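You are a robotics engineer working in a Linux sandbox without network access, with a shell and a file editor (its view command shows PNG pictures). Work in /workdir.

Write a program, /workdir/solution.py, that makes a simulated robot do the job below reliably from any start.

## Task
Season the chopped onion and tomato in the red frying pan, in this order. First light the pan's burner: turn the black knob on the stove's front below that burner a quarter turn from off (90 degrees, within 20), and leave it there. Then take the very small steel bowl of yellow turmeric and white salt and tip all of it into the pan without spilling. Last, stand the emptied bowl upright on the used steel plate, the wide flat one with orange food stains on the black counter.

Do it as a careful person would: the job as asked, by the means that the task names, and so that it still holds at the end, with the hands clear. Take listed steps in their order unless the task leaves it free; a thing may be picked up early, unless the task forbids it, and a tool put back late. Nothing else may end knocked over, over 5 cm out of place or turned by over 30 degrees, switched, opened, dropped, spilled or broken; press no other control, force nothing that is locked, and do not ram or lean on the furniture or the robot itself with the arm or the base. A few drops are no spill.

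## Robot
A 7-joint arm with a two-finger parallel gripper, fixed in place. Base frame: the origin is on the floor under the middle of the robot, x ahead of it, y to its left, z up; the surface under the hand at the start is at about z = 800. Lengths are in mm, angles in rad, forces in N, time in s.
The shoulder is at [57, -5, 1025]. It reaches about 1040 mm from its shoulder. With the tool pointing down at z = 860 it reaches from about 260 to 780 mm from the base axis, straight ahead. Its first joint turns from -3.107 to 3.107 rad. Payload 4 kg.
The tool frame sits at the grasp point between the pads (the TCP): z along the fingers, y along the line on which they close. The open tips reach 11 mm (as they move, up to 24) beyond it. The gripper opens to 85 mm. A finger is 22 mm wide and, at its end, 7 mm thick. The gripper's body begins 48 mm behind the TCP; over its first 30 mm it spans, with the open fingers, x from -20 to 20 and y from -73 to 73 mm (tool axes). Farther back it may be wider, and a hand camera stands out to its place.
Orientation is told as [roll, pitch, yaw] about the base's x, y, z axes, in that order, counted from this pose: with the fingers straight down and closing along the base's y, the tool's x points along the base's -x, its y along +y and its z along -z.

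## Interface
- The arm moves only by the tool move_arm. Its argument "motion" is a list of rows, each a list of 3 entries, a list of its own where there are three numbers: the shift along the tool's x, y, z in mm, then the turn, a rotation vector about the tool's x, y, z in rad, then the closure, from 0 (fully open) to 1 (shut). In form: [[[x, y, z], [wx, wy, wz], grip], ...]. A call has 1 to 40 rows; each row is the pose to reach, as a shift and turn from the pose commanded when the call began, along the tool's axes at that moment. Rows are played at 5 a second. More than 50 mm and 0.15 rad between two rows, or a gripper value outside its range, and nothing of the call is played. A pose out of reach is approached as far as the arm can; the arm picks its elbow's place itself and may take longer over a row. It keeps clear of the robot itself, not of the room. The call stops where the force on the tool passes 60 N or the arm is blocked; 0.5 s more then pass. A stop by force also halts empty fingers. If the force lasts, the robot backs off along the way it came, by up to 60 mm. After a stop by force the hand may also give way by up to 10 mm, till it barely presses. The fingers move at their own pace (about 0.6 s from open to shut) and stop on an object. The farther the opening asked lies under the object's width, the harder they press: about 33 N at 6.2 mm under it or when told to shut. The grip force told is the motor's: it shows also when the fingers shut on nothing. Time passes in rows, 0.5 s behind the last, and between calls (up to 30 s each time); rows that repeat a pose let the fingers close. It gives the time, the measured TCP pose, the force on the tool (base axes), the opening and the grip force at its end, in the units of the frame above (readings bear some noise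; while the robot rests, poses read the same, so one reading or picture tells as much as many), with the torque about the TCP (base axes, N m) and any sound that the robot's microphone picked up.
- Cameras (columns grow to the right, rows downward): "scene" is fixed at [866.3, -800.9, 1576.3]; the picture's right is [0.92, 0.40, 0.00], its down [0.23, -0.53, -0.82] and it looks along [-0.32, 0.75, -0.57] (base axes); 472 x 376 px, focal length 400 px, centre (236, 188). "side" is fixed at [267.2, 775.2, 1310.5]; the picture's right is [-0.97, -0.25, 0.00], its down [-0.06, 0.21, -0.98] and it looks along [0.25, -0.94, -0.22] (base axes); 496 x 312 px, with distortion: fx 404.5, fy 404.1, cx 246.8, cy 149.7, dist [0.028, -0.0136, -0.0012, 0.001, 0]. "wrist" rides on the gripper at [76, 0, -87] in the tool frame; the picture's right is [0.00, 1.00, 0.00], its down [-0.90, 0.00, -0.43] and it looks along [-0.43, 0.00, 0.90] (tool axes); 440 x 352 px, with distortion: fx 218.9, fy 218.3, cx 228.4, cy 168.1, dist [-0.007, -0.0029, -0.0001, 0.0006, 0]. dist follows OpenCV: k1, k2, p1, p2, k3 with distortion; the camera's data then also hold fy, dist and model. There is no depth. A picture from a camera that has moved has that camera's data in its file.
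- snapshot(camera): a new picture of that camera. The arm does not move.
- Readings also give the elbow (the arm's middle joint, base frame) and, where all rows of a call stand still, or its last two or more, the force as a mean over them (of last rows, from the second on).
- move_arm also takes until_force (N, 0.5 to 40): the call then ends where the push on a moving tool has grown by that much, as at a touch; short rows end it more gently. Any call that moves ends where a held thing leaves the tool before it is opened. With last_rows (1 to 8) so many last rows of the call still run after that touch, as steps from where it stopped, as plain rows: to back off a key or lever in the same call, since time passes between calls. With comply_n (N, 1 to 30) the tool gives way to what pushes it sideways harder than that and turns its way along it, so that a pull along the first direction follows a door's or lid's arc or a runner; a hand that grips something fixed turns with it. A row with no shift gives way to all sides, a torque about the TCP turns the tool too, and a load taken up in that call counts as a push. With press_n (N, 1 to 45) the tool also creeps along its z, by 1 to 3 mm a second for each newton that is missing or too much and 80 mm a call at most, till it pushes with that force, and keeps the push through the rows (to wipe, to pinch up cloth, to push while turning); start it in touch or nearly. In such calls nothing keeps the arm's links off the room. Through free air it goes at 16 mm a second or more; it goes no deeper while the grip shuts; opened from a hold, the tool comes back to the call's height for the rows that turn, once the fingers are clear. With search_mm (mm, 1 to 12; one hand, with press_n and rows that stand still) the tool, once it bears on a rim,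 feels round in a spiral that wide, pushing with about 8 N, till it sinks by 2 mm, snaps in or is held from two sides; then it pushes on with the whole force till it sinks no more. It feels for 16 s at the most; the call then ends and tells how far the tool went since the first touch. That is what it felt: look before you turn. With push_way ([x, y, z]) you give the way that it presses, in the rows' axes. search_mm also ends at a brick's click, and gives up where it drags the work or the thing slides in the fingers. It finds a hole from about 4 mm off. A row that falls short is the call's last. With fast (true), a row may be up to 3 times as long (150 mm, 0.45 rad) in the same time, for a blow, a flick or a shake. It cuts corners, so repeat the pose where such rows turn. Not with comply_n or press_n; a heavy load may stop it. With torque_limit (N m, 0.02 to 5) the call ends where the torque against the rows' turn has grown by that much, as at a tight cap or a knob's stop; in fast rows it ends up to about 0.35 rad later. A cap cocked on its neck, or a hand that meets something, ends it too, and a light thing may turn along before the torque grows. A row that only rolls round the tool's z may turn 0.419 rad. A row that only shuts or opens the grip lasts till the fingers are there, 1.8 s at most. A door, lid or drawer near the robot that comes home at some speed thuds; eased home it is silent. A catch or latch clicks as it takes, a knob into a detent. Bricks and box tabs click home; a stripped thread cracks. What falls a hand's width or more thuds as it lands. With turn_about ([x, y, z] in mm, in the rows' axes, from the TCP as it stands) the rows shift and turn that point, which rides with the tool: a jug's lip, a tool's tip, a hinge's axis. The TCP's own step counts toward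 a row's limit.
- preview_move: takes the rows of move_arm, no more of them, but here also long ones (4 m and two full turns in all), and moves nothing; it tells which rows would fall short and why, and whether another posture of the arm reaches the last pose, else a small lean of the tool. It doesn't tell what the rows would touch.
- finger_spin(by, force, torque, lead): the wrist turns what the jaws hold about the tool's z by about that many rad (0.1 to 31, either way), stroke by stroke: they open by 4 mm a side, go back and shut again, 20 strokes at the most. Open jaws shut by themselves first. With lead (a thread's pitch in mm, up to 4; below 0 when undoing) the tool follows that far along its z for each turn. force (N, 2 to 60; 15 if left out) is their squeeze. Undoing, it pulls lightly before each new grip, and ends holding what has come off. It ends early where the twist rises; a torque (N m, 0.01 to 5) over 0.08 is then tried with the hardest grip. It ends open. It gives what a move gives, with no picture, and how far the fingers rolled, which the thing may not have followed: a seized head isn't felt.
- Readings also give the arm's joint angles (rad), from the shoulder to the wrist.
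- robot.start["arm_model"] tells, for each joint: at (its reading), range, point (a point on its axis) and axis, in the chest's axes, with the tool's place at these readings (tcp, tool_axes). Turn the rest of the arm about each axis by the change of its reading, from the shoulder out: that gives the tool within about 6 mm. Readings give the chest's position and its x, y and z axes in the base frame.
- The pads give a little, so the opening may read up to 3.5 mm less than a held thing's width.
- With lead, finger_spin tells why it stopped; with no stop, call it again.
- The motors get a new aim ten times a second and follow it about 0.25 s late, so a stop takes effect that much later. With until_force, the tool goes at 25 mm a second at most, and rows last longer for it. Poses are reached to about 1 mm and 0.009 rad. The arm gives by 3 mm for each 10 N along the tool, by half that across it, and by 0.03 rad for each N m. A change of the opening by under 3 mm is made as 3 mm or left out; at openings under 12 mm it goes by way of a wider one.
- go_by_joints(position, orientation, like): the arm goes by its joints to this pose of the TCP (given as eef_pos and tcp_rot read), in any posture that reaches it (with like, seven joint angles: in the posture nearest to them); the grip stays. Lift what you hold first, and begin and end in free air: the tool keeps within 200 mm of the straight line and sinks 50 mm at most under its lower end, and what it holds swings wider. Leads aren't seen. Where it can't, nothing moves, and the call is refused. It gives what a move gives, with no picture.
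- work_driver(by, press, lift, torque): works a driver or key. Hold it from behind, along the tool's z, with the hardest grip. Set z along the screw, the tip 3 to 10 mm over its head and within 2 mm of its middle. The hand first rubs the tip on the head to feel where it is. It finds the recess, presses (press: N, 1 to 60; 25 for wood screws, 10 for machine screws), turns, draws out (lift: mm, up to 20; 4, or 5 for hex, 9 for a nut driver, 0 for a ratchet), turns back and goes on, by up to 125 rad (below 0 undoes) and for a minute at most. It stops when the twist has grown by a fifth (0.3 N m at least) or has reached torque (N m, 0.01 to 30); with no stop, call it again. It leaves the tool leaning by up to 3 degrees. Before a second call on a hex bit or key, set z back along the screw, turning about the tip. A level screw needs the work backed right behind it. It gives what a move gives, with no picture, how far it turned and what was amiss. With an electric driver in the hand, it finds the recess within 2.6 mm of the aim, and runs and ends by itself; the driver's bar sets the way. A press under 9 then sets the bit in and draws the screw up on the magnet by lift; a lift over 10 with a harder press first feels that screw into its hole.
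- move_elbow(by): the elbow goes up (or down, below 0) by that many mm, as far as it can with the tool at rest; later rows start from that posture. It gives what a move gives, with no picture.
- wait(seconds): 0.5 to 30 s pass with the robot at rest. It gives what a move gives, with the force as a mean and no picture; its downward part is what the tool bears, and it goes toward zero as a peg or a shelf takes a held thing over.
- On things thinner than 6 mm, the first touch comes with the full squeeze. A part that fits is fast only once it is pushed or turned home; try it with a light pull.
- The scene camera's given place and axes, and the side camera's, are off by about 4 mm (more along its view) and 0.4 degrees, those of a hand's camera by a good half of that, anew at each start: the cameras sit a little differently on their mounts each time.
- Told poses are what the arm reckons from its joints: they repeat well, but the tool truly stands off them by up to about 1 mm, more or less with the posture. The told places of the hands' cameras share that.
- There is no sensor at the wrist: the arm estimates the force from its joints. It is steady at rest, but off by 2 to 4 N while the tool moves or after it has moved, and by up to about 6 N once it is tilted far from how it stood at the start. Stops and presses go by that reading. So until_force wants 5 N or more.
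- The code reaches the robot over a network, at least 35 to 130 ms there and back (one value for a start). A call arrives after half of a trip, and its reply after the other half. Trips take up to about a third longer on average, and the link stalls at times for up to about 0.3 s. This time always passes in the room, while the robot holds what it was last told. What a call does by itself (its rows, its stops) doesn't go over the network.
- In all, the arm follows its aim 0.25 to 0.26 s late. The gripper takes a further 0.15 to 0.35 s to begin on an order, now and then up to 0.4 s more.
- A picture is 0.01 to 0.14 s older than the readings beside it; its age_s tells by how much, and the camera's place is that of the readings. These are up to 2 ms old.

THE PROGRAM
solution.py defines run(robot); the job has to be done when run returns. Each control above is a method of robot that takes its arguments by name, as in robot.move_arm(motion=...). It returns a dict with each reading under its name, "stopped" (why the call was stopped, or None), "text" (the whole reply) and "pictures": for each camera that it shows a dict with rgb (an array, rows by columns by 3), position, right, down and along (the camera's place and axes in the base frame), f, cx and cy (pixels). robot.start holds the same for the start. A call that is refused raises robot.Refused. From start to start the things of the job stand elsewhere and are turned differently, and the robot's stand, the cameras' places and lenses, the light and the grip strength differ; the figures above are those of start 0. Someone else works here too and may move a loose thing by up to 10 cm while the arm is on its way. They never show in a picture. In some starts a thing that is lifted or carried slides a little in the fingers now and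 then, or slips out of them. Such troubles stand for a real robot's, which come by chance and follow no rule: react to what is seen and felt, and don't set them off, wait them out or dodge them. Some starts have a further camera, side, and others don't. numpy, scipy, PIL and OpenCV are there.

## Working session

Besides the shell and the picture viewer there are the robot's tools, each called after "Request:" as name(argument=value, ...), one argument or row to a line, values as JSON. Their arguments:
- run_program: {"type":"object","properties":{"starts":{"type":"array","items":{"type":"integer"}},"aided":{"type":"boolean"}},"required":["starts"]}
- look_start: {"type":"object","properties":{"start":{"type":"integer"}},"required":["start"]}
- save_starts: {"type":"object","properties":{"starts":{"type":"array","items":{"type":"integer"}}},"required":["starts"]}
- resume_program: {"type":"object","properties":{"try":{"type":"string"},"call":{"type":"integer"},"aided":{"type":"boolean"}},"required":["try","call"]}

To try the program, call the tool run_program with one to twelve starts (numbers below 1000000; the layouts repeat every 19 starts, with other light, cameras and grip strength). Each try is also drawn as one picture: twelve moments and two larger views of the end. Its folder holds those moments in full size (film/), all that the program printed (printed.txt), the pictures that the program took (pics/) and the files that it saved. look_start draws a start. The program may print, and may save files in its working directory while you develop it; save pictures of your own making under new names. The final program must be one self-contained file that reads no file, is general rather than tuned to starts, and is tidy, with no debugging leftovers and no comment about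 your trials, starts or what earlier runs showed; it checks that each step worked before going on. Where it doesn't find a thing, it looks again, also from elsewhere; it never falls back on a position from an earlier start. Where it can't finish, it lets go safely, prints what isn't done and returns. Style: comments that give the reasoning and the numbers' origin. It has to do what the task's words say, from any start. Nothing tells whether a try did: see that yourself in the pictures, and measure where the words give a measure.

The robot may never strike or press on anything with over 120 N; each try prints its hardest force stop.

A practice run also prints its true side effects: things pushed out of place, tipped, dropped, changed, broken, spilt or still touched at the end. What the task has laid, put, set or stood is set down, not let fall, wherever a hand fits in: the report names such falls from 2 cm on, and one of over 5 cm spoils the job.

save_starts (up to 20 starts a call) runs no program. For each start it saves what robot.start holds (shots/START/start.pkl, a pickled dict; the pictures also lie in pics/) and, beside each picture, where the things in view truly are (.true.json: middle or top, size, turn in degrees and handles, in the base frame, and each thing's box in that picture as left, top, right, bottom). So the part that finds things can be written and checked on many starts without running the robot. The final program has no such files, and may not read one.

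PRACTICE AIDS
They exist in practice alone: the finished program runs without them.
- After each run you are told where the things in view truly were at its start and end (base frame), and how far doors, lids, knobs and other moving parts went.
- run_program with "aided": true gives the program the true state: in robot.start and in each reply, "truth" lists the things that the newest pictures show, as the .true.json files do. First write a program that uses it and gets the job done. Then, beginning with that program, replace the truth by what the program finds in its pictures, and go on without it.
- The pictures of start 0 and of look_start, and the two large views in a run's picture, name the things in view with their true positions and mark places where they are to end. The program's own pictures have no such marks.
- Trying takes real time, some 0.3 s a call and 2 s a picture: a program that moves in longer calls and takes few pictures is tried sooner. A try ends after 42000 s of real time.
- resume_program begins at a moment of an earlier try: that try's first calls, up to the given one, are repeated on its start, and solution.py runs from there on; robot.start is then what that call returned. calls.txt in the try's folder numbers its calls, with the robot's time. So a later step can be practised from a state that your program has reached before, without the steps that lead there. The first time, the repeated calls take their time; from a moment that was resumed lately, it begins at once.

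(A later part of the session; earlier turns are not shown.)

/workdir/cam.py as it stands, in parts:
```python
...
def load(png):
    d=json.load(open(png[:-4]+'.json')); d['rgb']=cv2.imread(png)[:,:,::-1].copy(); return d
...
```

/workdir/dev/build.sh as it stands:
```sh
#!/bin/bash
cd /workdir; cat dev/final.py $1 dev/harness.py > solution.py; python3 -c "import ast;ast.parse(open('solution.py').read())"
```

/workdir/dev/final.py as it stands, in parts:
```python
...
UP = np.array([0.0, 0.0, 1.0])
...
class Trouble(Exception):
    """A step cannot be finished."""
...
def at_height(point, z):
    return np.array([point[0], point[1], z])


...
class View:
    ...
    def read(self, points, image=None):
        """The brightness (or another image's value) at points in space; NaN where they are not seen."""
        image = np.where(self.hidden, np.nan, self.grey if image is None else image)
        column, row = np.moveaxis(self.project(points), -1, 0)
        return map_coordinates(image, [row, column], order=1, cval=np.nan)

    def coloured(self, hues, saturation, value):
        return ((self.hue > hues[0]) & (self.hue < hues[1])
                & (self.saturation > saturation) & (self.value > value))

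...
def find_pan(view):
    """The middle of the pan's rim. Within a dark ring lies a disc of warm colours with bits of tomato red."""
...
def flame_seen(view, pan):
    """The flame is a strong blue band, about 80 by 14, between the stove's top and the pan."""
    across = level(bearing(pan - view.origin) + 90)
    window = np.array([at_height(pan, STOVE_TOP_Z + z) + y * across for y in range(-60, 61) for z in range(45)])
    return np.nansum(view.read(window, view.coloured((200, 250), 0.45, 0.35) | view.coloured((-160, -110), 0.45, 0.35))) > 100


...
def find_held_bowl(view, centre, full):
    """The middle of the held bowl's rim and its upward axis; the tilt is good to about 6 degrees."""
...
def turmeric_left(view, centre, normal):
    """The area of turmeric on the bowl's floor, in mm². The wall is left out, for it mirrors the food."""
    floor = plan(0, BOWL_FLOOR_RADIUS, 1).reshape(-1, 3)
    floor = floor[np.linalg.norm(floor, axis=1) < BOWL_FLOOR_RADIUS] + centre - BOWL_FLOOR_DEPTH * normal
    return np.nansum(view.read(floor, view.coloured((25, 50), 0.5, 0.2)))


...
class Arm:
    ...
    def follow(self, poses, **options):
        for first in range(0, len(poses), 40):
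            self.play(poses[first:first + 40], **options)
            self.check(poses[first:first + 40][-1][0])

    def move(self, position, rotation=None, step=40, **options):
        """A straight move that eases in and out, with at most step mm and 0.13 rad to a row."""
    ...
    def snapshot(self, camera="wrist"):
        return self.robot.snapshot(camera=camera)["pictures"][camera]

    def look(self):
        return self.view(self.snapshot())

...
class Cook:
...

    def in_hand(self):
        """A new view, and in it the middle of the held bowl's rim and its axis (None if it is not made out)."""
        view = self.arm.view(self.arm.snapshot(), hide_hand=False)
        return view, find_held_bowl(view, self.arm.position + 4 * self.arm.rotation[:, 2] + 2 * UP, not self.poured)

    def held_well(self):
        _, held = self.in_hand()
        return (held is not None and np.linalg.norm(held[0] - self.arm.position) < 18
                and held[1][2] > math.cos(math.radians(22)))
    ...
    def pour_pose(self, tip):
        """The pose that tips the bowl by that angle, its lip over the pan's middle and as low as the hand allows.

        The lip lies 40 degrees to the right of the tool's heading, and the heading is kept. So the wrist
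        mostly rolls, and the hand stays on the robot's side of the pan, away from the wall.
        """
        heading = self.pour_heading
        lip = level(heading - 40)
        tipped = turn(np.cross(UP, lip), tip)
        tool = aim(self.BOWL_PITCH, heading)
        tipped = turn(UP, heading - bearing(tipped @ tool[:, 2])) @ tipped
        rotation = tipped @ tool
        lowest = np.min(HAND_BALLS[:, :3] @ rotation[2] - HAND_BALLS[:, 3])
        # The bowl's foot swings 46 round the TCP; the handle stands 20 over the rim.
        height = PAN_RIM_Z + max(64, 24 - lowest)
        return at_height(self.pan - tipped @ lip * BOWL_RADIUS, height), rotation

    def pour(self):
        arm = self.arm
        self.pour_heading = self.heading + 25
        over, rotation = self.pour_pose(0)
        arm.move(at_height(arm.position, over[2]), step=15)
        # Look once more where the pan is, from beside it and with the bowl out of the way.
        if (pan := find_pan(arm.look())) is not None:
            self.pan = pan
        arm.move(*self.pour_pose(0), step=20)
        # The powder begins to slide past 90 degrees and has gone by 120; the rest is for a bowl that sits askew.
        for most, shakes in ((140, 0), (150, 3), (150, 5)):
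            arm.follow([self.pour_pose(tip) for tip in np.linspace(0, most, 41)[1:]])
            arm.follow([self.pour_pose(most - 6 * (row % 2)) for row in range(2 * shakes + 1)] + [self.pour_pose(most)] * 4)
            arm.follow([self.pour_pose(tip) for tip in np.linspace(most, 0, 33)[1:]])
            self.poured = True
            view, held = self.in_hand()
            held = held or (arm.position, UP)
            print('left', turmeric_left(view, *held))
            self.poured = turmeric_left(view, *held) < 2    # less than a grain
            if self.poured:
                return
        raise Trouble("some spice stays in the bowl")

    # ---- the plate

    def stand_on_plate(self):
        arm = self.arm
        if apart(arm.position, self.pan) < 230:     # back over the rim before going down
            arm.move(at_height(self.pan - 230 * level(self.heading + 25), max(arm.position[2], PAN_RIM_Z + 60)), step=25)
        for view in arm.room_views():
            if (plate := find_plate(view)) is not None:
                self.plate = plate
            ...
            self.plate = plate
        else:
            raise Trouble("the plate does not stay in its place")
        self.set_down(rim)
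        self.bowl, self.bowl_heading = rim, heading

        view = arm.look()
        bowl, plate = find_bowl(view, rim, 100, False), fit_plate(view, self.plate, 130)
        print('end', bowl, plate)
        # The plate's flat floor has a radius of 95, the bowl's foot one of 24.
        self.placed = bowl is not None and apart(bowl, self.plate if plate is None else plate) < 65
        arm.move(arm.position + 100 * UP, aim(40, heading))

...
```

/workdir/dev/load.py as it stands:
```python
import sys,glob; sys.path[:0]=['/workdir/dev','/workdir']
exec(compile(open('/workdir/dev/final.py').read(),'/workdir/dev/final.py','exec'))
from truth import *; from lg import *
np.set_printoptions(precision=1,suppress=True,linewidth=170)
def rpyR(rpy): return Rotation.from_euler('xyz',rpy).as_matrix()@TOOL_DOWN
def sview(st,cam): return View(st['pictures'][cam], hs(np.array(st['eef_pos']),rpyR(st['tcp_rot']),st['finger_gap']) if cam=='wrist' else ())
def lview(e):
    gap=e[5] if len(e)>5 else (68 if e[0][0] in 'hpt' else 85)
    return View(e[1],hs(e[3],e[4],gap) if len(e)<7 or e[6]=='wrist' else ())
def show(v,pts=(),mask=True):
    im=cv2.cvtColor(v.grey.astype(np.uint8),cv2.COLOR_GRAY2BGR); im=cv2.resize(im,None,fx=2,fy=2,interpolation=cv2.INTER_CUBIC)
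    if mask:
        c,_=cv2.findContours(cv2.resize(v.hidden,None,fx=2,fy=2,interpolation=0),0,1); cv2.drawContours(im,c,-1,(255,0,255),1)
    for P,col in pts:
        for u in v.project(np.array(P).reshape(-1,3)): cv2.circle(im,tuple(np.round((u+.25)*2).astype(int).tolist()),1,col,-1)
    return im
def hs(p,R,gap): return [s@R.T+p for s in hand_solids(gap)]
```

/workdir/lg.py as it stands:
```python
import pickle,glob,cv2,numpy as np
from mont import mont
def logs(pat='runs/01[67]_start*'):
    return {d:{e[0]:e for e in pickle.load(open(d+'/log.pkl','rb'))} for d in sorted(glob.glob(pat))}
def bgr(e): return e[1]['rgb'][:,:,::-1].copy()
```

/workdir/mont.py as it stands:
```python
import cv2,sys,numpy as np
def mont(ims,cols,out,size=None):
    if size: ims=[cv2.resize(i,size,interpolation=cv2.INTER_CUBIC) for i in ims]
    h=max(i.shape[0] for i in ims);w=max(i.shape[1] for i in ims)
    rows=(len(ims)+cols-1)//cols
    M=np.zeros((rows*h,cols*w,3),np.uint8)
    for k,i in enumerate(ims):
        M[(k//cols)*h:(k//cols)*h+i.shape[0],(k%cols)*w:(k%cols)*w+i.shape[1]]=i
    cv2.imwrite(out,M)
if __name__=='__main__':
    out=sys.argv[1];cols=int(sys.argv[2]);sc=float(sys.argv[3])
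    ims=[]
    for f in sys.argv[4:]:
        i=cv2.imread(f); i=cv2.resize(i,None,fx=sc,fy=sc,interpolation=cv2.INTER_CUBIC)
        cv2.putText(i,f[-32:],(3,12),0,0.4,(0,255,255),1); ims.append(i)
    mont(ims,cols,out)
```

Request:
run_program(
  starts=[1,2,3,4,5,6,7,9,10,11,12,13],
  aided=true,
)

```text
start 1: the program ran to its end; ended at 123 s after 57 calls; force stops 0; side effects: none; picture: runs/024_start1/film.png
truly, at the start (base frame, mm): left burner knob middle [657.0, -50.0, 868.0], turned to 0.0 degrees (shut 0.0, open 180.0); small steel bowl middle [721.0, -166.0, 933.0], turned -90.0 degrees; red frying pan middle [749.0, -4.0, 978.0], turned 155.0 degrees; used steel plate middle [380.0, -486.0, 811.0], turned 179.0 degrees
truly, at the end (base frame, mm): left burner knob middle [657.0, -50.0, 868.0], turned to 86.7 degrees (shut 0.0, open 180.0); small steel bowl middle [380.0, -484.0, 819.0], turned -120.0 degrees; red frying pan middle [749.0, -4.0, 978.0], turned 155.0 degrees; used steel plate middle [380.0, -486.0, 811.0], turned 179.0 degrees; sponge middle [560.0, -600.0, 816.0]; right burner knob middle [657.0, -394.0, 868.0], turned to 0.0 degrees (shut 0.0, open 180.0); serving spoon middle [570.0, -300.0, 811.0], turned 86.0 degrees
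truly, parts that move: left burner knob turns from 0 (shut) to 180 (open) degrees: 0 at the start, 0 to 86.7 on the way, 86.7 at the end; right burner knob turns from 0 (shut) to 180 (open) degrees: 0 at the start, 0 to 0 on the way, 0 at the end
left 0.0
end [ 381.29456108 -481.95696494  833.        ] [ 380.85745993 -484.09815649  820.36858214]
Done: lighting the burner.
Done: tipping the spices into the pan.
Done: standing the bowl on the plate.

start 2: the program ran to its end; ended at 116 s after 57 calls; force stops 0; side effects: none; picture: runs/024_start2/film.png
truly, at the start (base frame, mm): left burner knob middle [657.0, 0.0, 868.0], turned to 0.0 degrees (shut 0.0, open 180.0); small steel bowl middle [721.0, -116.0, 933.0], turned -90.0 degrees; red frying pan middle [749.0, 46.0, 978.0], turned 155.0 degrees; used steel plate middle [361.0, -266.0, 811.0], turned 171.0 degrees
truly, at the end (base frame, mm): left burner knob middle [657.0, 0.0, 868.0], turned to 87.1 degrees (shut 0.0, open 180.0); small steel bowl middle [362.0, -266.0, 819.0], turned -71.0 degrees; red frying pan middle [749.0, 46.0, 978.0], turned 155.0 degrees; used steel plate middle [361.0, -266.0, 811.0], turned 171.0 degrees; serving spoon middle [570.0, -250.0, 811.0], turned 86.0 degrees; right burner knob middle [657.0, -344.0, 868.0], turned to 0.0 degrees (shut 0.0, open 180.0); sponge middle [560.0, -550.0, 816.0]; wooden spatula middle [400.0, 71.0, 804.0], turned -90.0 degrees
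truly, parts that move: left burner knob turns from 0 (shut) to 180 (open) degrees: 0 at the start, 0 to 87.1 on the way, 87.1 at the end; right burner knob turns from 0 (shut) to 180 (open) degrees: 0 at the start, 0 to 0 on the way, 0 at the end
left 0.0
end [ 362.51170515 -266.72597996  833.        ] [ 361.9171405  -266.70623439  820.46461612]
Done: lighting the burner.
Done: tipping the spices into the pan.
Done: standing the bowl on the plate.

start 3: the program ran to its end; ended at 118 s after 57 calls; force stops 0; side effects: none; picture: runs/024_start3/film.png
truly, at the start (base frame, mm): left burner knob middle [657.0, 0.0, 868.0], turned to 0.0 degrees (shut 0.0, open 180.0); small steel bowl middle [721.0, -116.0, 933.0], turned -90.0 degrees; red frying pan middle [749.0, 46.0, 978.0], turned 155.0 degrees; used steel plate middle [364.0, -396.0, 811.0], turned 86.0 degrees
truly, at the end (base frame, mm): left burner knob middle [657.0, 0.0, 868.0], turned to 86.6 degrees (shut 0.0, open 180.0); small steel bowl middle [363.0, -402.0, 819.0], turned -97.0 degrees; red frying pan middle [749.0, 46.0, 978.0], turned 155.0 degrees; used steel plate middle [364.0, -396.0, 811.0], turned 86.0 degrees; sponge middle [560.0, -550.0, 816.0]; right burner knob middle [657.0, -344.0, 868.0], turned to 0.0 degrees (shut 0.0, open 180.0); serving spoon middle [570.0, -250.0, 811.0], turned 86.0 degrees
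truly, parts that move: left burner knob turns from 0 (shut) to 180 (open) degrees: 0 at the start, 0 to 86.6 on the way, 86.6 at the end; right burner knob turns from 0 (shut) to 180 (open) degrees: 0 at the start, 0 to 0 on the way, 0 at the end
left 0.0
end [ 365.12481375 -401.59676712  833.        ] [ 366.63390548 -395.19922886  820.50343022]
Done: lighting the burner.
Done: tipping the spices into the pan.
Done: standing the bowl on the plate.

start 4: the program ran to its end; ended at 118 s after 57 calls; force stops 0; side effects: none; picture: runs/024_start4/film.png
truly, at the start (base frame, mm): left burner knob middle [607.0, 0.0, 868.0], turned to 0.0 degrees (shut 0.0, open 180.0); small steel bowl middle [671.0, -116.0, 933.0], turned -90.0 degrees; red frying pan middle [699.0, 46.0, 978.0], turned 155.0 degrees; used steel plate middle [328.0, -334.0, 811.0], turned 173.0 degrees
truly, at the end (base frame, mm): left burner knob middle [607.0, 0.0, 868.0], turned to 86.7 degrees (shut 0.0, open 180.0); small steel bowl middle [330.0, -338.0, 819.0], turned -87.0 degrees; red frying pan middle [699.0, 46.0, 978.0], turned 155.0 degrees; used steel plate middle [328.0, -334.0, 811.0], turned 173.0 degrees; serving spoon middle [520.0, -250.0, 811.0], turned 86.0 degrees; sponge middle [510.0, -550.0, 816.0]; right burner knob middle [607.0, -344.0, 868.0], turned to 0.0 degrees (shut 0.0, open 180.0)
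truly, parts that move: left burner knob turns from 0 (shut) to 180 (open) degrees: 0 at the start, 0 to 86.7 on the way, 86.7 at the end; right burner knob turns from 0 (shut) to 180 (open) degrees: 0 at the start, 0 to 0 on the way, 0 at the end
left 0.0
end [ 329.79855146 -338.37934745  833.        ] [ 327.68587832 -335.36372364  820.18524757]
Done: lighting the burner.
Done: tipping the spices into the pan.
Done: standing the bowl on the plate.

start 5: the program ran to its end; ended at 131 s after 56 calls; force stops 0; side effects: none; picture: runs/024_start5/film.png
truly, at the start (base frame, mm): left burner knob middle [607.0, 0.0, 868.0], turned to 0.0 degrees (shut 0.0, open 180.0); small steel bowl middle [671.0, -116.0, 933.0], turned -90.0 degrees; red frying pan middle [699.0, 46.0, 978.0], turned 155.0 degrees; used steel plate middle [301.0, -378.0, 811.0], turned -171.0 degrees
truly, at the end (base frame, mm): left burner knob middle [607.0, 0.0, 868.0], turned to 86.6 degrees (shut 0.0, open 180.0); small steel bowl middle [672.0, -115.0, 932.0], turned -90.0 degrees; red frying pan middle [699.0, 46.0, 978.0], turned 155.0 degrees; used steel plate middle [301.0, -378.0, 811.0], turned -171.0 degrees; pan support middle [776.0, 4.0, 932.0], turned -90.0 degrees; serving spoon middle [520.0, -250.0, 811.0], turned 86.0 degrees; right burner knob middle [607.0, -344.0, 868.0], turned to 0.0 degrees (shut 0.0, open 180.0); pan support middle [776.0, -340.0, 932.0], turned -90.0 degrees; black cooking pot middle [774.0, -357.0, 1002.0], turned -20.0 degrees; steel pot lid middle [774.0, -357.0, 1074.0], turned -90.0 degrees; wooden spatula middle [350.0, 71.0, 804.0], turned -90.0 degrees
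truly, parts that move: left burner knob turns from 0 (shut) to 180 (open) degrees: 0 at the start, 0 to 86.6 on the way, 86.6 at the end; right burner knob turns from 0 (shut) to 180 (open) degrees: 0 at the start, 0 to 0 on the way, 0 at the end
left 2.646494862504686
Stopping: row 21 steps farther than a row can; nothing moved.
Done: lighting the burner.
NOT done: tipping the spices into the pan.
NOT done: standing the bowl on the plate.

start 6: the program ran to its end; ended at 130 s after 56 calls; force stops 0; side effects: none; picture: runs/024_start6/film.png
truly, at the start (base frame, mm): left burner knob middle [607.0, 0.0, 868.0], turned to 0.0 degrees (shut 0.0, open 180.0); small steel bowl middle [671.0, -116.0, 933.0], turned -90.0 degrees; red frying pan middle [699.0, 46.0, 978.0], turned 155.0 degrees; used steel plate middle [304.0, -342.0, 811.0], turned 103.0 degrees; wooden spatula middle [350.0, 71.0, 804.0], turned -90.0 degrees
truly, at the end (base frame, mm): left burner knob middle [607.0, 0.0, 868.0], turned to 87.3 degrees (shut 0.0, open 180.0); small steel bowl middle [673.0, -116.0, 933.0], turned -90.0 degrees; red frying pan middle [699.0, 46.0, 978.0], turned 155.0 degrees; used steel plate middle [304.0, -342.0, 811.0], turned 103.0 degrees; pan support middle [776.0, 4.0, 932.0], turned -90.0 degrees; serving spoon middle [520.0, -250.0, 811.0], turned 86.0 degrees; right burner knob middle [607.0, -344.0, 868.0], turned to 0.0 degrees (shut 0.0, open 180.0); pan support middle [776.0, -340.0, 932.0], turned -90.0 degrees; black cooking pot middle [774.0, -357.0, 1002.0], turned -20.0 degrees; steel pot lid middle [774.0, -357.0, 1074.0], turned -90.0 degrees; wooden spatula middle [350.0, 71.0, 804.0], turned -90.0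 degrees
truly, parts that move: left burner knob turns from 0 (shut) to 180 (open) degrees: 0 at the start, 0 to 87.3 on the way, 87.3 at the end; right burner knob turns from 0 (shut) to 180 (open) degrees: 0 at the start, 0 to 0 on the way, 0 at the end
left 10.529050881432607
Stopping: row 21 steps farther than a row can; nothing moved.
Done: lighting the burner.
NOT done: tipping the spices into the pan.
NOT done: standing the bowl on the plate.

start 7: the program ran to its end; ended at 121 s after 57 calls; force stops 0; side effects: none; picture: runs/024_start7/film.png
truly, at the start (base frame, mm): left burner knob middle [607.0, 0.0, 868.0], turned to 0.0 degrees (shut 0.0, open 180.0); small steel bowl middle [671.0, -116.0, 933.0], turned -90.0 degrees; red frying pan middle [699.0, 46.0, 978.0], turned 155.0 degrees; used steel plate middle [291.0, -237.0, 811.0], turned 176.0 degrees; wooden spatula middle [350.0, 71.0, 804.0], turned -90.0 degrees
truly, at the end (base frame, mm): left burner knob middle [607.0, 0.0, 868.0], turned to 86.9 degrees (shut 0.0, open 180.0); small steel bowl middle [289.0, -238.0, 819.0], turned -45.0 degrees; red frying pan middle [699.0, 46.0, 978.0], turned 155.0 degrees; used steel plate middle [291.0, -237.0, 811.0], turned 176.0 degrees; serving spoon middle [520.0, -250.0, 811.0], turned 86.0 degrees; right burner knob middle [607.0, -344.0, 868.0], turned to 0.0 degrees (shut 0.0, open 180.0); wooden spatula middle [350.0, 71.0, 804.0], turned -90.0 degrees; sponge middle [510.0, -550.0, 816.0]
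truly, parts that move: left burner knob turns from 0 (shut) to 180 (open) degrees: 0 at the start, 0 to 86.9 on the way, 86.9 at the end; right burner knob turns from 0 (shut) to 180 (open) degrees: 0 at the start, 0 to 0 on the way, 0 at the end
left 0.0
end [ 288.9709622 -235.6409808  833.       ] [ 291.13189845 -235.63826932  820.49105015]
Done: lighting the burner.
Done: tipping the spices into the pan.
Done: standing the bowl on the plate.

start 9: the program ran to its end; ended at 118 s after 57 calls; force stops 0; side effects: none; picture: runs/024_start9/film.png
truly, at the start (base frame, mm): left burner knob middle [657.0, 50.0, 868.0], turned to 0.0 degrees (shut 0.0, open 180.0); small steel bowl middle [721.0, -66.0, 933.0], turned -90.0 degrees; red frying pan middle [749.0, 96.0, 978.0], turned 155.0 degrees; used steel plate middle [387.0, -304.0, 811.0], turned 94.0 degrees
truly, at the end (base frame, mm): left burner knob middle [657.0, 50.0, 868.0], turned to 87.1 degrees (shut 0.0, open 180.0); small steel bowl middle [390.0, -311.0, 819.0], turned -83.0 degrees; red frying pan middle [749.0, 96.0, 978.0], turned 155.0 degrees; used steel plate middle [387.0, -304.0, 811.0], turned 94.0 degrees; sponge middle [560.0, -500.0, 816.0]; right burner knob middle [657.0, -294.0, 868.0], turned to 0.0 degrees (shut 0.0, open 180.0); serving spoon middle [570.0, -200.0, 811.0], turned 86.0 degrees
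truly, parts that move: left burner knob turns from 0 (shut) to 180 (open) degrees: 0 at the start, 0 to 87.1 on the way, 87.1 at the end; right burner knob turns from 0 (shut) to 180 (open) degrees: 0 at the start, 0 to 0 on the way, 0 at the end
left 0.0
end [ 389.77436304 -312.18537405  833.        ] [ 386.98840318 -305.87492437  820.2677269 ]
Done: lighting the burner.
Done: tipping the spices into the pan.
Done: standing the bowl on the plate.

start 10: the program ran to its end; ended at 118 s after 57 calls; force stops 0; side effects: none; picture: runs/024_start10/film.png
truly, at the start (base frame, mm): left burner knob middle [607.0, 0.0, 868.0], turned to 0.0 degrees (shut 0.0, open 180.0); small steel bowl middle [671.0, -116.0, 933.0], turned -90.0 degrees; red frying pan middle [699.0, 46.0, 978.0], turned 155.0 degrees; used steel plate middle [286.0, -227.0, 811.0], turned -91.0 degrees
truly, at the end (base frame, mm): left burner knob middle [607.0, 0.0, 868.0], turned to 87.0 degrees (shut 0.0, open 180.0); small steel bowl middle [284.0, -227.0, 819.0], turned -49.0 degrees; red frying pan middle [699.0, 46.0, 978.0], turned 155.0 degrees; used steel plate middle [286.0, -227.0, 811.0], turned -91.0 degrees; serving spoon middle [520.0, -250.0, 811.0], turned 86.0 degrees; right burner knob middle [607.0, -344.0, 868.0], turned to 0.0 degrees (shut 0.0, open 180.0); wooden spatula middle [350.0, 71.0, 804.0], turned -90.0 degrees; sponge middle [510.0, -550.0, 816.0]
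truly, parts that move: left burner knob turns from 0 (shut) to 180 (open) degrees: 0 at the start, 0 to 87 on the way, 87 at the end; right burner knob turns from 0 (shut) to 180 (open) degrees: 0 at the start, 0 to 0 on the way, 0 at the end; right vessel cupboard door turns from 0 (shut) to 108 (open) degrees: 0 at the start, 0 to 0 on the way, 0 at the end
left 0.0
end [ 283.27915066 -224.66839575  833.        ] [ 285.34788159 -225.18954819  820.96107687]
Done: lighting the burner.
Done: tipping the spices into the pan.
Done: standing the bowl on the plate.

start 11: the program ran to its end; ended at 121 s after 57 calls; force stops 0; side effects: none; picture: runs/024_start11/film.png
truly, at the start (base frame, mm): left burner knob middle [607.0, 0.0, 868.0], turned to 0.0 degrees (shut 0.0, open 180.0); small steel bowl middle [671.0, -116.0, 933.0], turned -90.0 degrees; red frying pan middle [699.0, 46.0, 978.0], turned 155.0 degrees; used steel plate middle [301.0, -448.0, 811.0], turned 10.0 degrees
truly, at the end (base frame, mm): left burner knob middle [607.0, 0.0, 868.0], turned to 86.9 degrees (shut 0.0, open 180.0); small steel bowl middle [303.0, -448.0, 819.0], turned -111.0 degrees; red frying pan middle [699.0, 46.0, 978.0], turned 155.0 degrees; used steel plate middle [301.0, -448.0, 811.0], turned 10.0 degrees; sponge middle [510.0, -550.0, 816.0]; right burner knob middle [607.0, -344.0, 868.0], turned to 0.0 degrees (shut 0.0, open 180.0); serving spoon middle [520.0, -250.0, 811.0], turned 86.0 degrees
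truly, parts that move: left burner knob turns from 0 (shut) to 180 (open) degrees: 0 at the start, 0 to 86.9 on the way, 86.9 at the end; right burner knob turns from 0 (shut) to 180 (open) degrees: 0 at the start, 0 to 0 on the way, 0 at the end
left 0.0
end [ 301.87723539 -448.18511449  833.        ] [ 300.50533413 -447.7896536   820.11730295]
Done: lighting the burner.
Done: tipping the spices into the pan.
Done: standing the bowl on the plate.

start 12: the program ran to its end; ended at 115 s after 57 calls; force stops 0; side effects: none; picture: runs/024_start12/film.png
truly, at the start (base frame, mm): left burner knob middle [607.0, -50.0, 868.0], turned to 0.0 degrees (shut 0.0, open 180.0); small steel bowl middle [671.0, -166.0, 933.0], turned -90.0 degrees; red frying pan middle [699.0, -4.0, 978.0], turned 155.0 degrees; used steel plate middle [294.0, -380.0, 811.0], turned -87.0 degrees
truly, at the end (base frame, mm): left burner knob middle [607.0, -50.0, 868.0], turned to 86.7 degrees (shut 0.0, open 180.0); small steel bowl middle [293.0, -377.0, 819.0], turned -85.0 degrees; red frying pan middle [699.0, -4.0, 978.0], turned 155.0 degrees; used steel plate middle [294.0, -380.0, 811.0], turned -87.0 degrees; serving spoon middle [520.0, -300.0, 811.0], turned 86.0 degrees; sponge middle [510.0, -600.0, 816.0]; right burner knob middle [607.0, -394.0, 868.0], turned to 0.0 degrees (shut 0.0, open 180.0)
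truly, parts that move: left burner knob turns from 0 (shut) to 180 (open) degrees: 0 at the start, 0 to 86.7 on the way, 86.7 at the end; right burner knob turns from 0 (shut) to 180 (open) degrees: 0 at the start, 0 to 0 on the way, 0 at the end
left 0.0
end [ 293.57320739 -374.73202863  833.        ] [ 294.60691898 -378.07452846  820.60616629]
Done: lighting the burner.
Done: tipping the spices into the pan.
Done: standing the bowl on the plate.

start 13: the program ran to its end; ended at 120 s after 58 calls; force stops 0; side effects: none; picture: runs/024_start13/film.png
truly, at the start (base frame, mm): left burner knob middle [607.0, 50.0, 868.0], turned to 0.0 degrees (shut 0.0, open 180.0); small steel bowl middle [671.0, -66.0, 933.0], turned -90.0 degrees; red frying pan middle [699.0, 96.0, 978.0], turned 155.0 degrees; used steel plate middle [332.0, -191.0, 811.0], turned 93.0 degrees
truly, at the end (base frame, mm): left burner knob middle [607.0, 50.0, 868.0], turned to 86.7 degrees (shut 0.0, open 180.0); small steel bowl middle [334.0, -188.0, 819.0], turned -50.0 degrees; red frying pan middle [699.0, 96.0, 978.0], turned 155.0 degrees; used steel plate middle [332.0, -191.0, 811.0], turned 93.0 degrees; serving spoon middle [520.0, -200.0, 811.0], turned 86.0 degrees; right burner knob middle [607.0, -294.0, 868.0], turned to 0.0 degrees (shut 0.0, open 180.0); sponge middle [510.0, -500.0, 816.0]; wooden spatula middle [350.0, 121.0, 804.0], turned -90.0 degrees
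truly, parts that move: left burner knob turns from 0 (shut) to 180 (open) degrees: 0 at the start, 0 to 86.7 on the way, 86.7 at the end; right burner knob turns from 0 (shut) to 180 (open) degrees: 0 at the start, 0 to 0 on the way, 0 at the end
left 0.0
end [ 334.70047526 -187.24158195  833.        ] [ 333.31079592 -189.67503091  820.76208625]
Done: lighting the burner.
Done: tipping the spices into the pan.
Done: standing the bowl on the plate.
```

```bash
cd /workdir && cat dev/lg.py dev/truth.py | head -60; ls runs/023_start0/pics
```

```text
import json,glob,pickle,numpy as np,math
def starts():
    out=[]
    for s in sorted(int(d.split('/')[-1]) for d in glob.glob('/workdir/shots/*')):
        st=pickle.load(open(f'/workdir/shots/{s}/start.pkl','rb')); T={}
        for f in glob.glob(f'/workdir/shots/{s}/pics/*.true.json'):
            for t in json.load(open(f))['things']: T[t['name']]=t
        out.append((s,st,places(T)))
    return out
def places(T):
    if isinstance(T,list): T={t['name']:t for t in T}
    o={}
    if 'red frying pan' in T:
        t=T['red frying pan']; y=math.radians(t['yaw']); o['pan']=np.array([t['centre'][0]-87*math.cos(y),t['centre'][1]-87*math.sin(y),1000]); o['handle']=t['yaw']
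    if 'left burner knob' in T: o['knob']=np.array(T['left burner knob']['pivot'])+[6,0,0]; o['turn']=T['left burner knob']['now']
    if 'small steel bowl' in T: o['bowl']=np.array(T['small steel bowl']['centre'])+[0,0,15]; o['tilt']=T['small steel bowl']['tilt']
    if 'used steel plate' in T: o['plate']=np.array(T['used steel plate']['centre'])+[0,0,10]
    return o
000_scene.json
000_scene.png
000_side.json
000_side.png
000_wrist.json
000_wrist.png
001_scene.json
001_scene.png
005_wrist.json
005_wrist.png
009_wrist.json
009_wrist.png
013_wrist.json
013_wrist.png
016_wrist.json
016_wrist.png
028_wrist.json
028_wrist.png
033_scene.json
033_scene.png
037_wrist.json
037_wrist.png
039_wrist.json
039_wrist.png
041_wrist.json
041_wrist.png
044_wrist.json
044_wrist.png
047_wrist.json
047_wrist.png
050_wrist.json
050_wrist.png
057_wrist.json
057_wrist.png
059_scene.json
059_scene.png
062_wrist.json
062_wrist.png
064_wrist.json
064_wrist.png
070_wrist.json
070_wrist.pngcat: dev/lg.py: No such file or directory
```

```bash
cd /workdir && cat lg.py; cat > dev/u1.py <<'E'
from load import *
import pickle
ims=[]
for d in ['024_start5','024_start6','024_start7','024_start1','024_start2','024_start3']:
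    L=pickle.load(open(f'/workdir/runs/{d}/log.pkl','rb'))
    for e in L:
        if e[0].endswith('in_hand/snapshot'):
            im=cv2.cvtColor(np.array(e[1]['rgb']),cv2.COLOR_RGB2BGR)[120:290,140:320]
            ims.append(cv2.resize(im,None,fx=2,fy=2,interpolation=cv2.INTER_CUBIC))
rows=[np.hstack(ims[i:i+4]) for i in range(0,len(ims),4)]
cv2.imwrite('/workdir/v/a.png',np.vstack(rows))
E
cd dev && python3 u1.py
```

```text
import pickle,glob,cv2,numpy as np
from mont import mont
def logs(pat='runs/01[67]_start*'):
    return {d:{e[0]:e for e in pickle.load(open(d+'/log.pkl','rb'))} for d in sorted(glob.glob(pat))}
def bgr(e): return e[1]['rgb'][:,:,::-1].copy()
```

View /workdir/v/a.png

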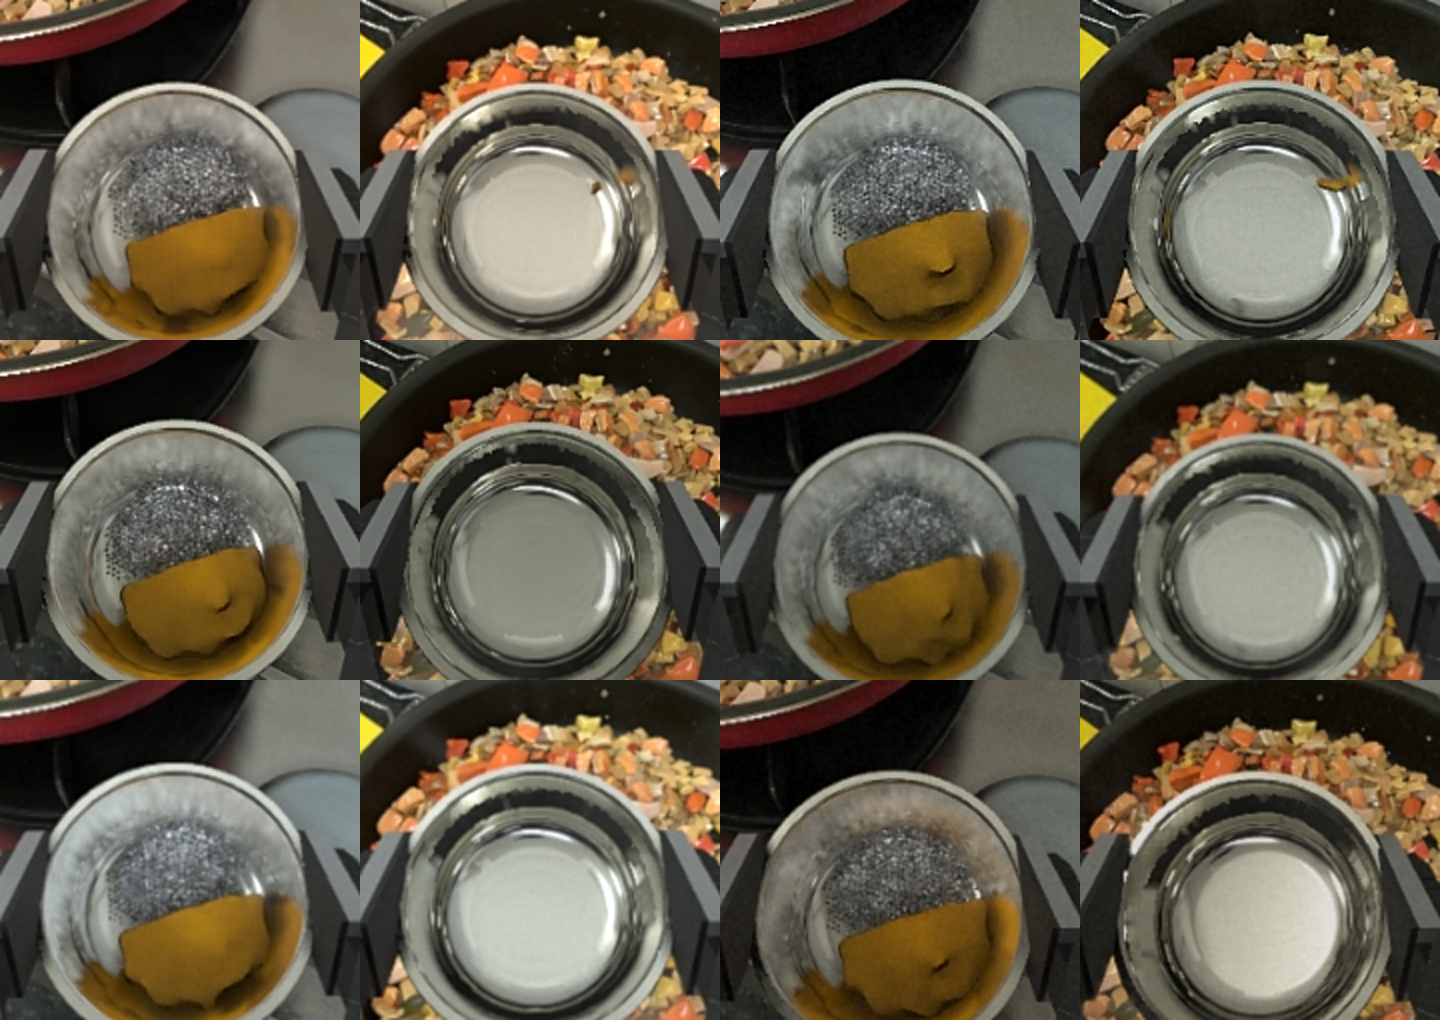

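```bash
cd /workdir && tail -14 runs/024_start6/trace.txt | cut -c1-200; python3 -c "
import cv2,numpy as np
a=[cv2.imread(f'runs/024_start{s}/film.png')[600:,640:] for s in (5,6)]
cv2.imwrite('v/a.png',np.hstack(a))"
```

```text
41 76.8 move_arm season/pour/move p=[744, 18, 1056] q=[-0.57, 0.56, -0.58, 1.62, -0.78, 0.3, 1.3] ez=1384 F=[-2.3, 0.8, -1.4] gap=68.7  
42 85.3 move_arm season/pour p=[763, -13, 1122] q=[-0.43, 0.66, -0.15, 1.83, -2.26, 1.09, -0.0] ez=1358 F=[-2.8, 1.5, -2.1] gap=68.7  
43 86.9 move_arm season/pour p=[763, -13, 1123] q=[-0.43, 0.65, -0.15, 1.84, -2.27, 1.08, 0.01] ez=1359 F=[-2.8, 2.2, 0.2] gap=68.7  
44 94.0 move_arm season/pour p=[743, 18, 1056] q=[-0.6, 0.57, -0.62, 1.62, -0.76, 0.3, 1.29] ez=1382 F=[-1.9, 1.3, -0.7] gap=68.7  
46 102.8 move_arm season/pour p=[761, -16, 1140] q=[-0.48, 0.73, -0.22, 1.83, -2.32, 1.23, 0.02] ez=1340 F=[-1.5, 0.8, -1.3] gap=68.7  
47 105.5 move_arm season/pour p=[762, -16, 1141] q=[-0.47, 0.72, -0.22, 1.84, -2.33, 1.23, 0.02] ez=1341 F=[-2.3, 0.2, -0.3] gap=68.7  
48 106.3 move_arm withdraw/move p=[762, -16, 1141] q=[-0.47, 0.72, -0.22, 1.84, -2.33, 1.23, 0.02] ez=1341 F=[-2.3, 0.2, -0.4] gap=68.7  
49 114.9 move_arm withdraw/move p=[762, -16, 1140] q=[-0.14, 0.47, 0.22, 1.38, -1.09, 0.82, 1.26] ez=1399 F=[-1.5, 2.0, -1.4] gap=68.7  
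50 116.5 move_arm withdraw/move p=[762, -16, 1141] q=[-0.13, 0.46, 0.21, 1.4, -1.07, 0.77, 1.32] ez=1402 F=[-1.6, 0.9, -1.3] gap=68.7  
51 119.2 move_arm withdraw/move p=[670, -115, 1141] q=[-0.38, 0.35, 0.22, 1.57, -1.13, 0.95, 1.57] ez=1420 F=[-1.8, 1.5, -0.9] gap=68.7  
52 124.6 move_arm withdraw/set_down/move p=[668, -118, 962] q=[-0.44, 0.58, 0.14, 1.84, -1.57, 0.82, 2.22] ez=1375 F=[-2.8, 2.5, 0.5] gap=68.7  
53 127.2 move_arm withdraw/set_down p=[668, -117, 948] q=[-0.44, 0.61, 0.13, 1.86, -1.61, 0.82, 2.28] ez=1369 F=[-2.8, 2.2, 1.0] gap=68.7 stopped in row 11: the force on the tool changed by as much as
54 128.4 move_arm withdraw/set_down/release/set_grip p=[668, -117, 948] q=[-0.44, 0.61, 0.13, 1.86, -1.61, 0.82, 2.28] ez=1369 F=[-2.5, 2.1, 0.8] gap=85.3  
55 130.2 move_arm withdraw/set_down/release/move p=[631, -135, 987] q=[-0.5, 0.5, 0.17, 1.89, -1.49, 0.88, 2.19] ez=1393 F=[-1.2, 1.3, -2.0] gap=85.3  
```

View /workdir/v/a.png

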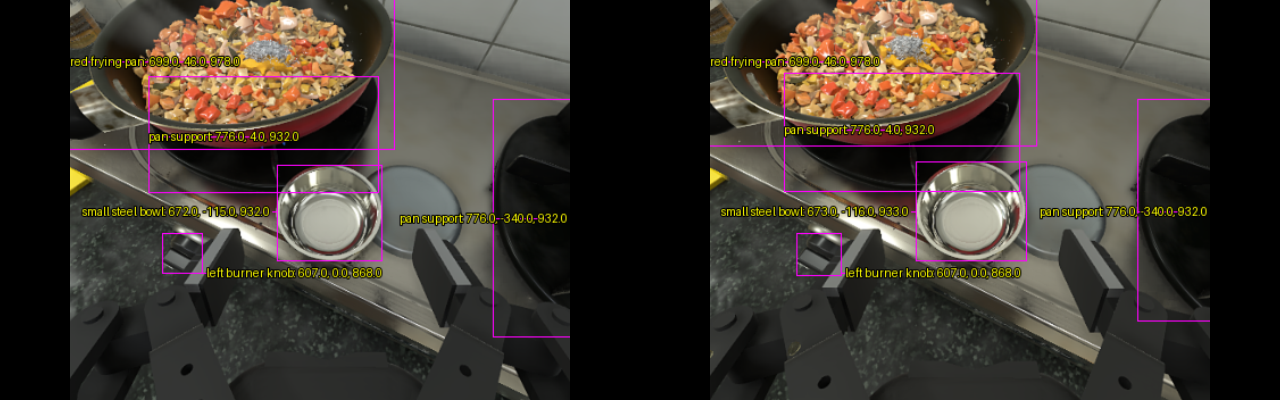

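```bash
cd /workdir && cp dev/final.py dev/old/final_v1.py && python3 - <<'E'
import re
s=open('dev/final.py').read()
def rep(a,b):
    global s
    assert s.count(a)==1,(s.count(a),a)
    s=s.replace(a,b)
rep("""view.coloured((200, 250), 0.45, 0.35) | view.coloured((-160, -110), 0.45, 0.35))) > 100""","""view.coloured((-160, -110), 0.45, 0.35))) > 100""")
rep('''    def in_hand(self):
        """A new view, and in it the middle of the held bowl's rim and its axis (None if it is not made out)."""
        view = self.arm.view(self.arm.snapshot(), hide_hand=False)
        return view, find_held_bowl(view, self.arm.position + 4 * self.arm.rotation[:, 2] + 2 * UP, not self.poured)

    def held_well(self):
        _, held = self.in_hand()
''','''    def in_hand(self, full):
        """A new view, and in it the middle of the held bowl's rim and its axis (None if it is not made out)."""
        view = self.arm.view(self.arm.snapshot(), hide_hand=False)
        return view, find_held_bowl(view, self.arm.position + 4 * self.arm.rotation[:, 2] + 2 * UP, full)

    def held_well(self):
        _, held = self.in_hand(not self.poured)
''')
rep("""        heading = self.pour_heading
""","""        heading = self.heading + 25
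""")
a=s.index("    def pour(self):"); b=s.index("    # ---- the plate")
s=s[:a]+'''    def pour(self):
        arm = self.arm
        arm.move(at_height(arm.position, self.pour_pose(0)[0][2]), step=15)
        # Look once more where the pan is, from beside it and with the bowl out of the way.
        if (pan := find_pan(arm.look())) is not None:
            self.pan = pan
        arm.move(*self.pour_pose(0), step=20)
        # The powder slides between 90 and 120 degrees. The rest, and the shaking, is for grains that cling.
        tips = np.linspace(0, 150, 41)
        for shakes in (3, 6, 9):
            for part in (tips[1:], [144, 150] * shakes + [150] * 3, tips[-2::-1]):
                arm.follow([self.pour_pose(tip) for tip in part])
            view, held = self.in_hand(full=False)
            left = turmeric_left(view, *(held or (arm.position, UP)))
            print('left', left)
            if left < 2:    # less than a grain
                break
        self.poured = left < 30
        if not self.poured:
            raise Trouble("some spice stays in the bowl")

'''+s[b:]
rep("        print('end', bowl, plate)\n","")
open('dev/final.py','w').write(s)
E
cat > dev/u2.py <<'E'
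from load import *
class C(Cook):
    def __init__(s): s.pan=np.array([778,9.,991]); s.heading=0
c=C()
tips=np.linspace(0,150,41); P=[c.pour_pose(t) for t in tips]
for i in range(1,41):
    if i%3==0: print(tips[i],P[i][0],'%.3f'%Rotation.from_matrix(P[i-1][1].T@P[i][1]).magnitude(),P[i][1][:,2]*100)
E
cd dev && python3 u2.py && ./build.sh
```

```text
11.25 [ 746.1   21.4 1055. ] 0.078 [ 66.   30.8 -68.5]
22.5 [ 750.3   25.4 1055. ] 0.090 [ 57.8  27.  -77. ]
33.75 [ 757.1   29.1 1055. ] 0.108 [ 51.1  23.9 -82.6]
45.0 [ 766.    30.6 1055. ] 0.123 [ 47.8  22.3 -84.9]
56.25 [ 774.2   28.  1055. ] 0.120 [ 49.1  22.9 -84. ]
67.5 [ 778.9   22.3 1055.7] 0.104 [ 54.5  25.4 -79.9]
78.75 [ 779.7   15.6 1057.4] 0.087 [ 62.2  29.  -72.7]
90.0 [ 778.     9.  1057.9] 0.076 [ 70.6  32.9 -62.8]
101.25 [ 774.9    3.  1057.4] 0.070 [ 78.3  36.5 -50.4]
112.5 [ 771.2   -2.5 1065.2] 0.067 [ 84.5  39.4 -36. ]
123.75 [ 767.6   -7.4 1090.3] 0.066 [ 88.7  41.4 -20.3]
135.0 [ 764.5  -11.6 1113.4] 0.065 [90.6 42.2 -3.8]
146.25 [ 762.2  -15.4 1133.6] 0.066 [89.9 41.9 12.8]
```

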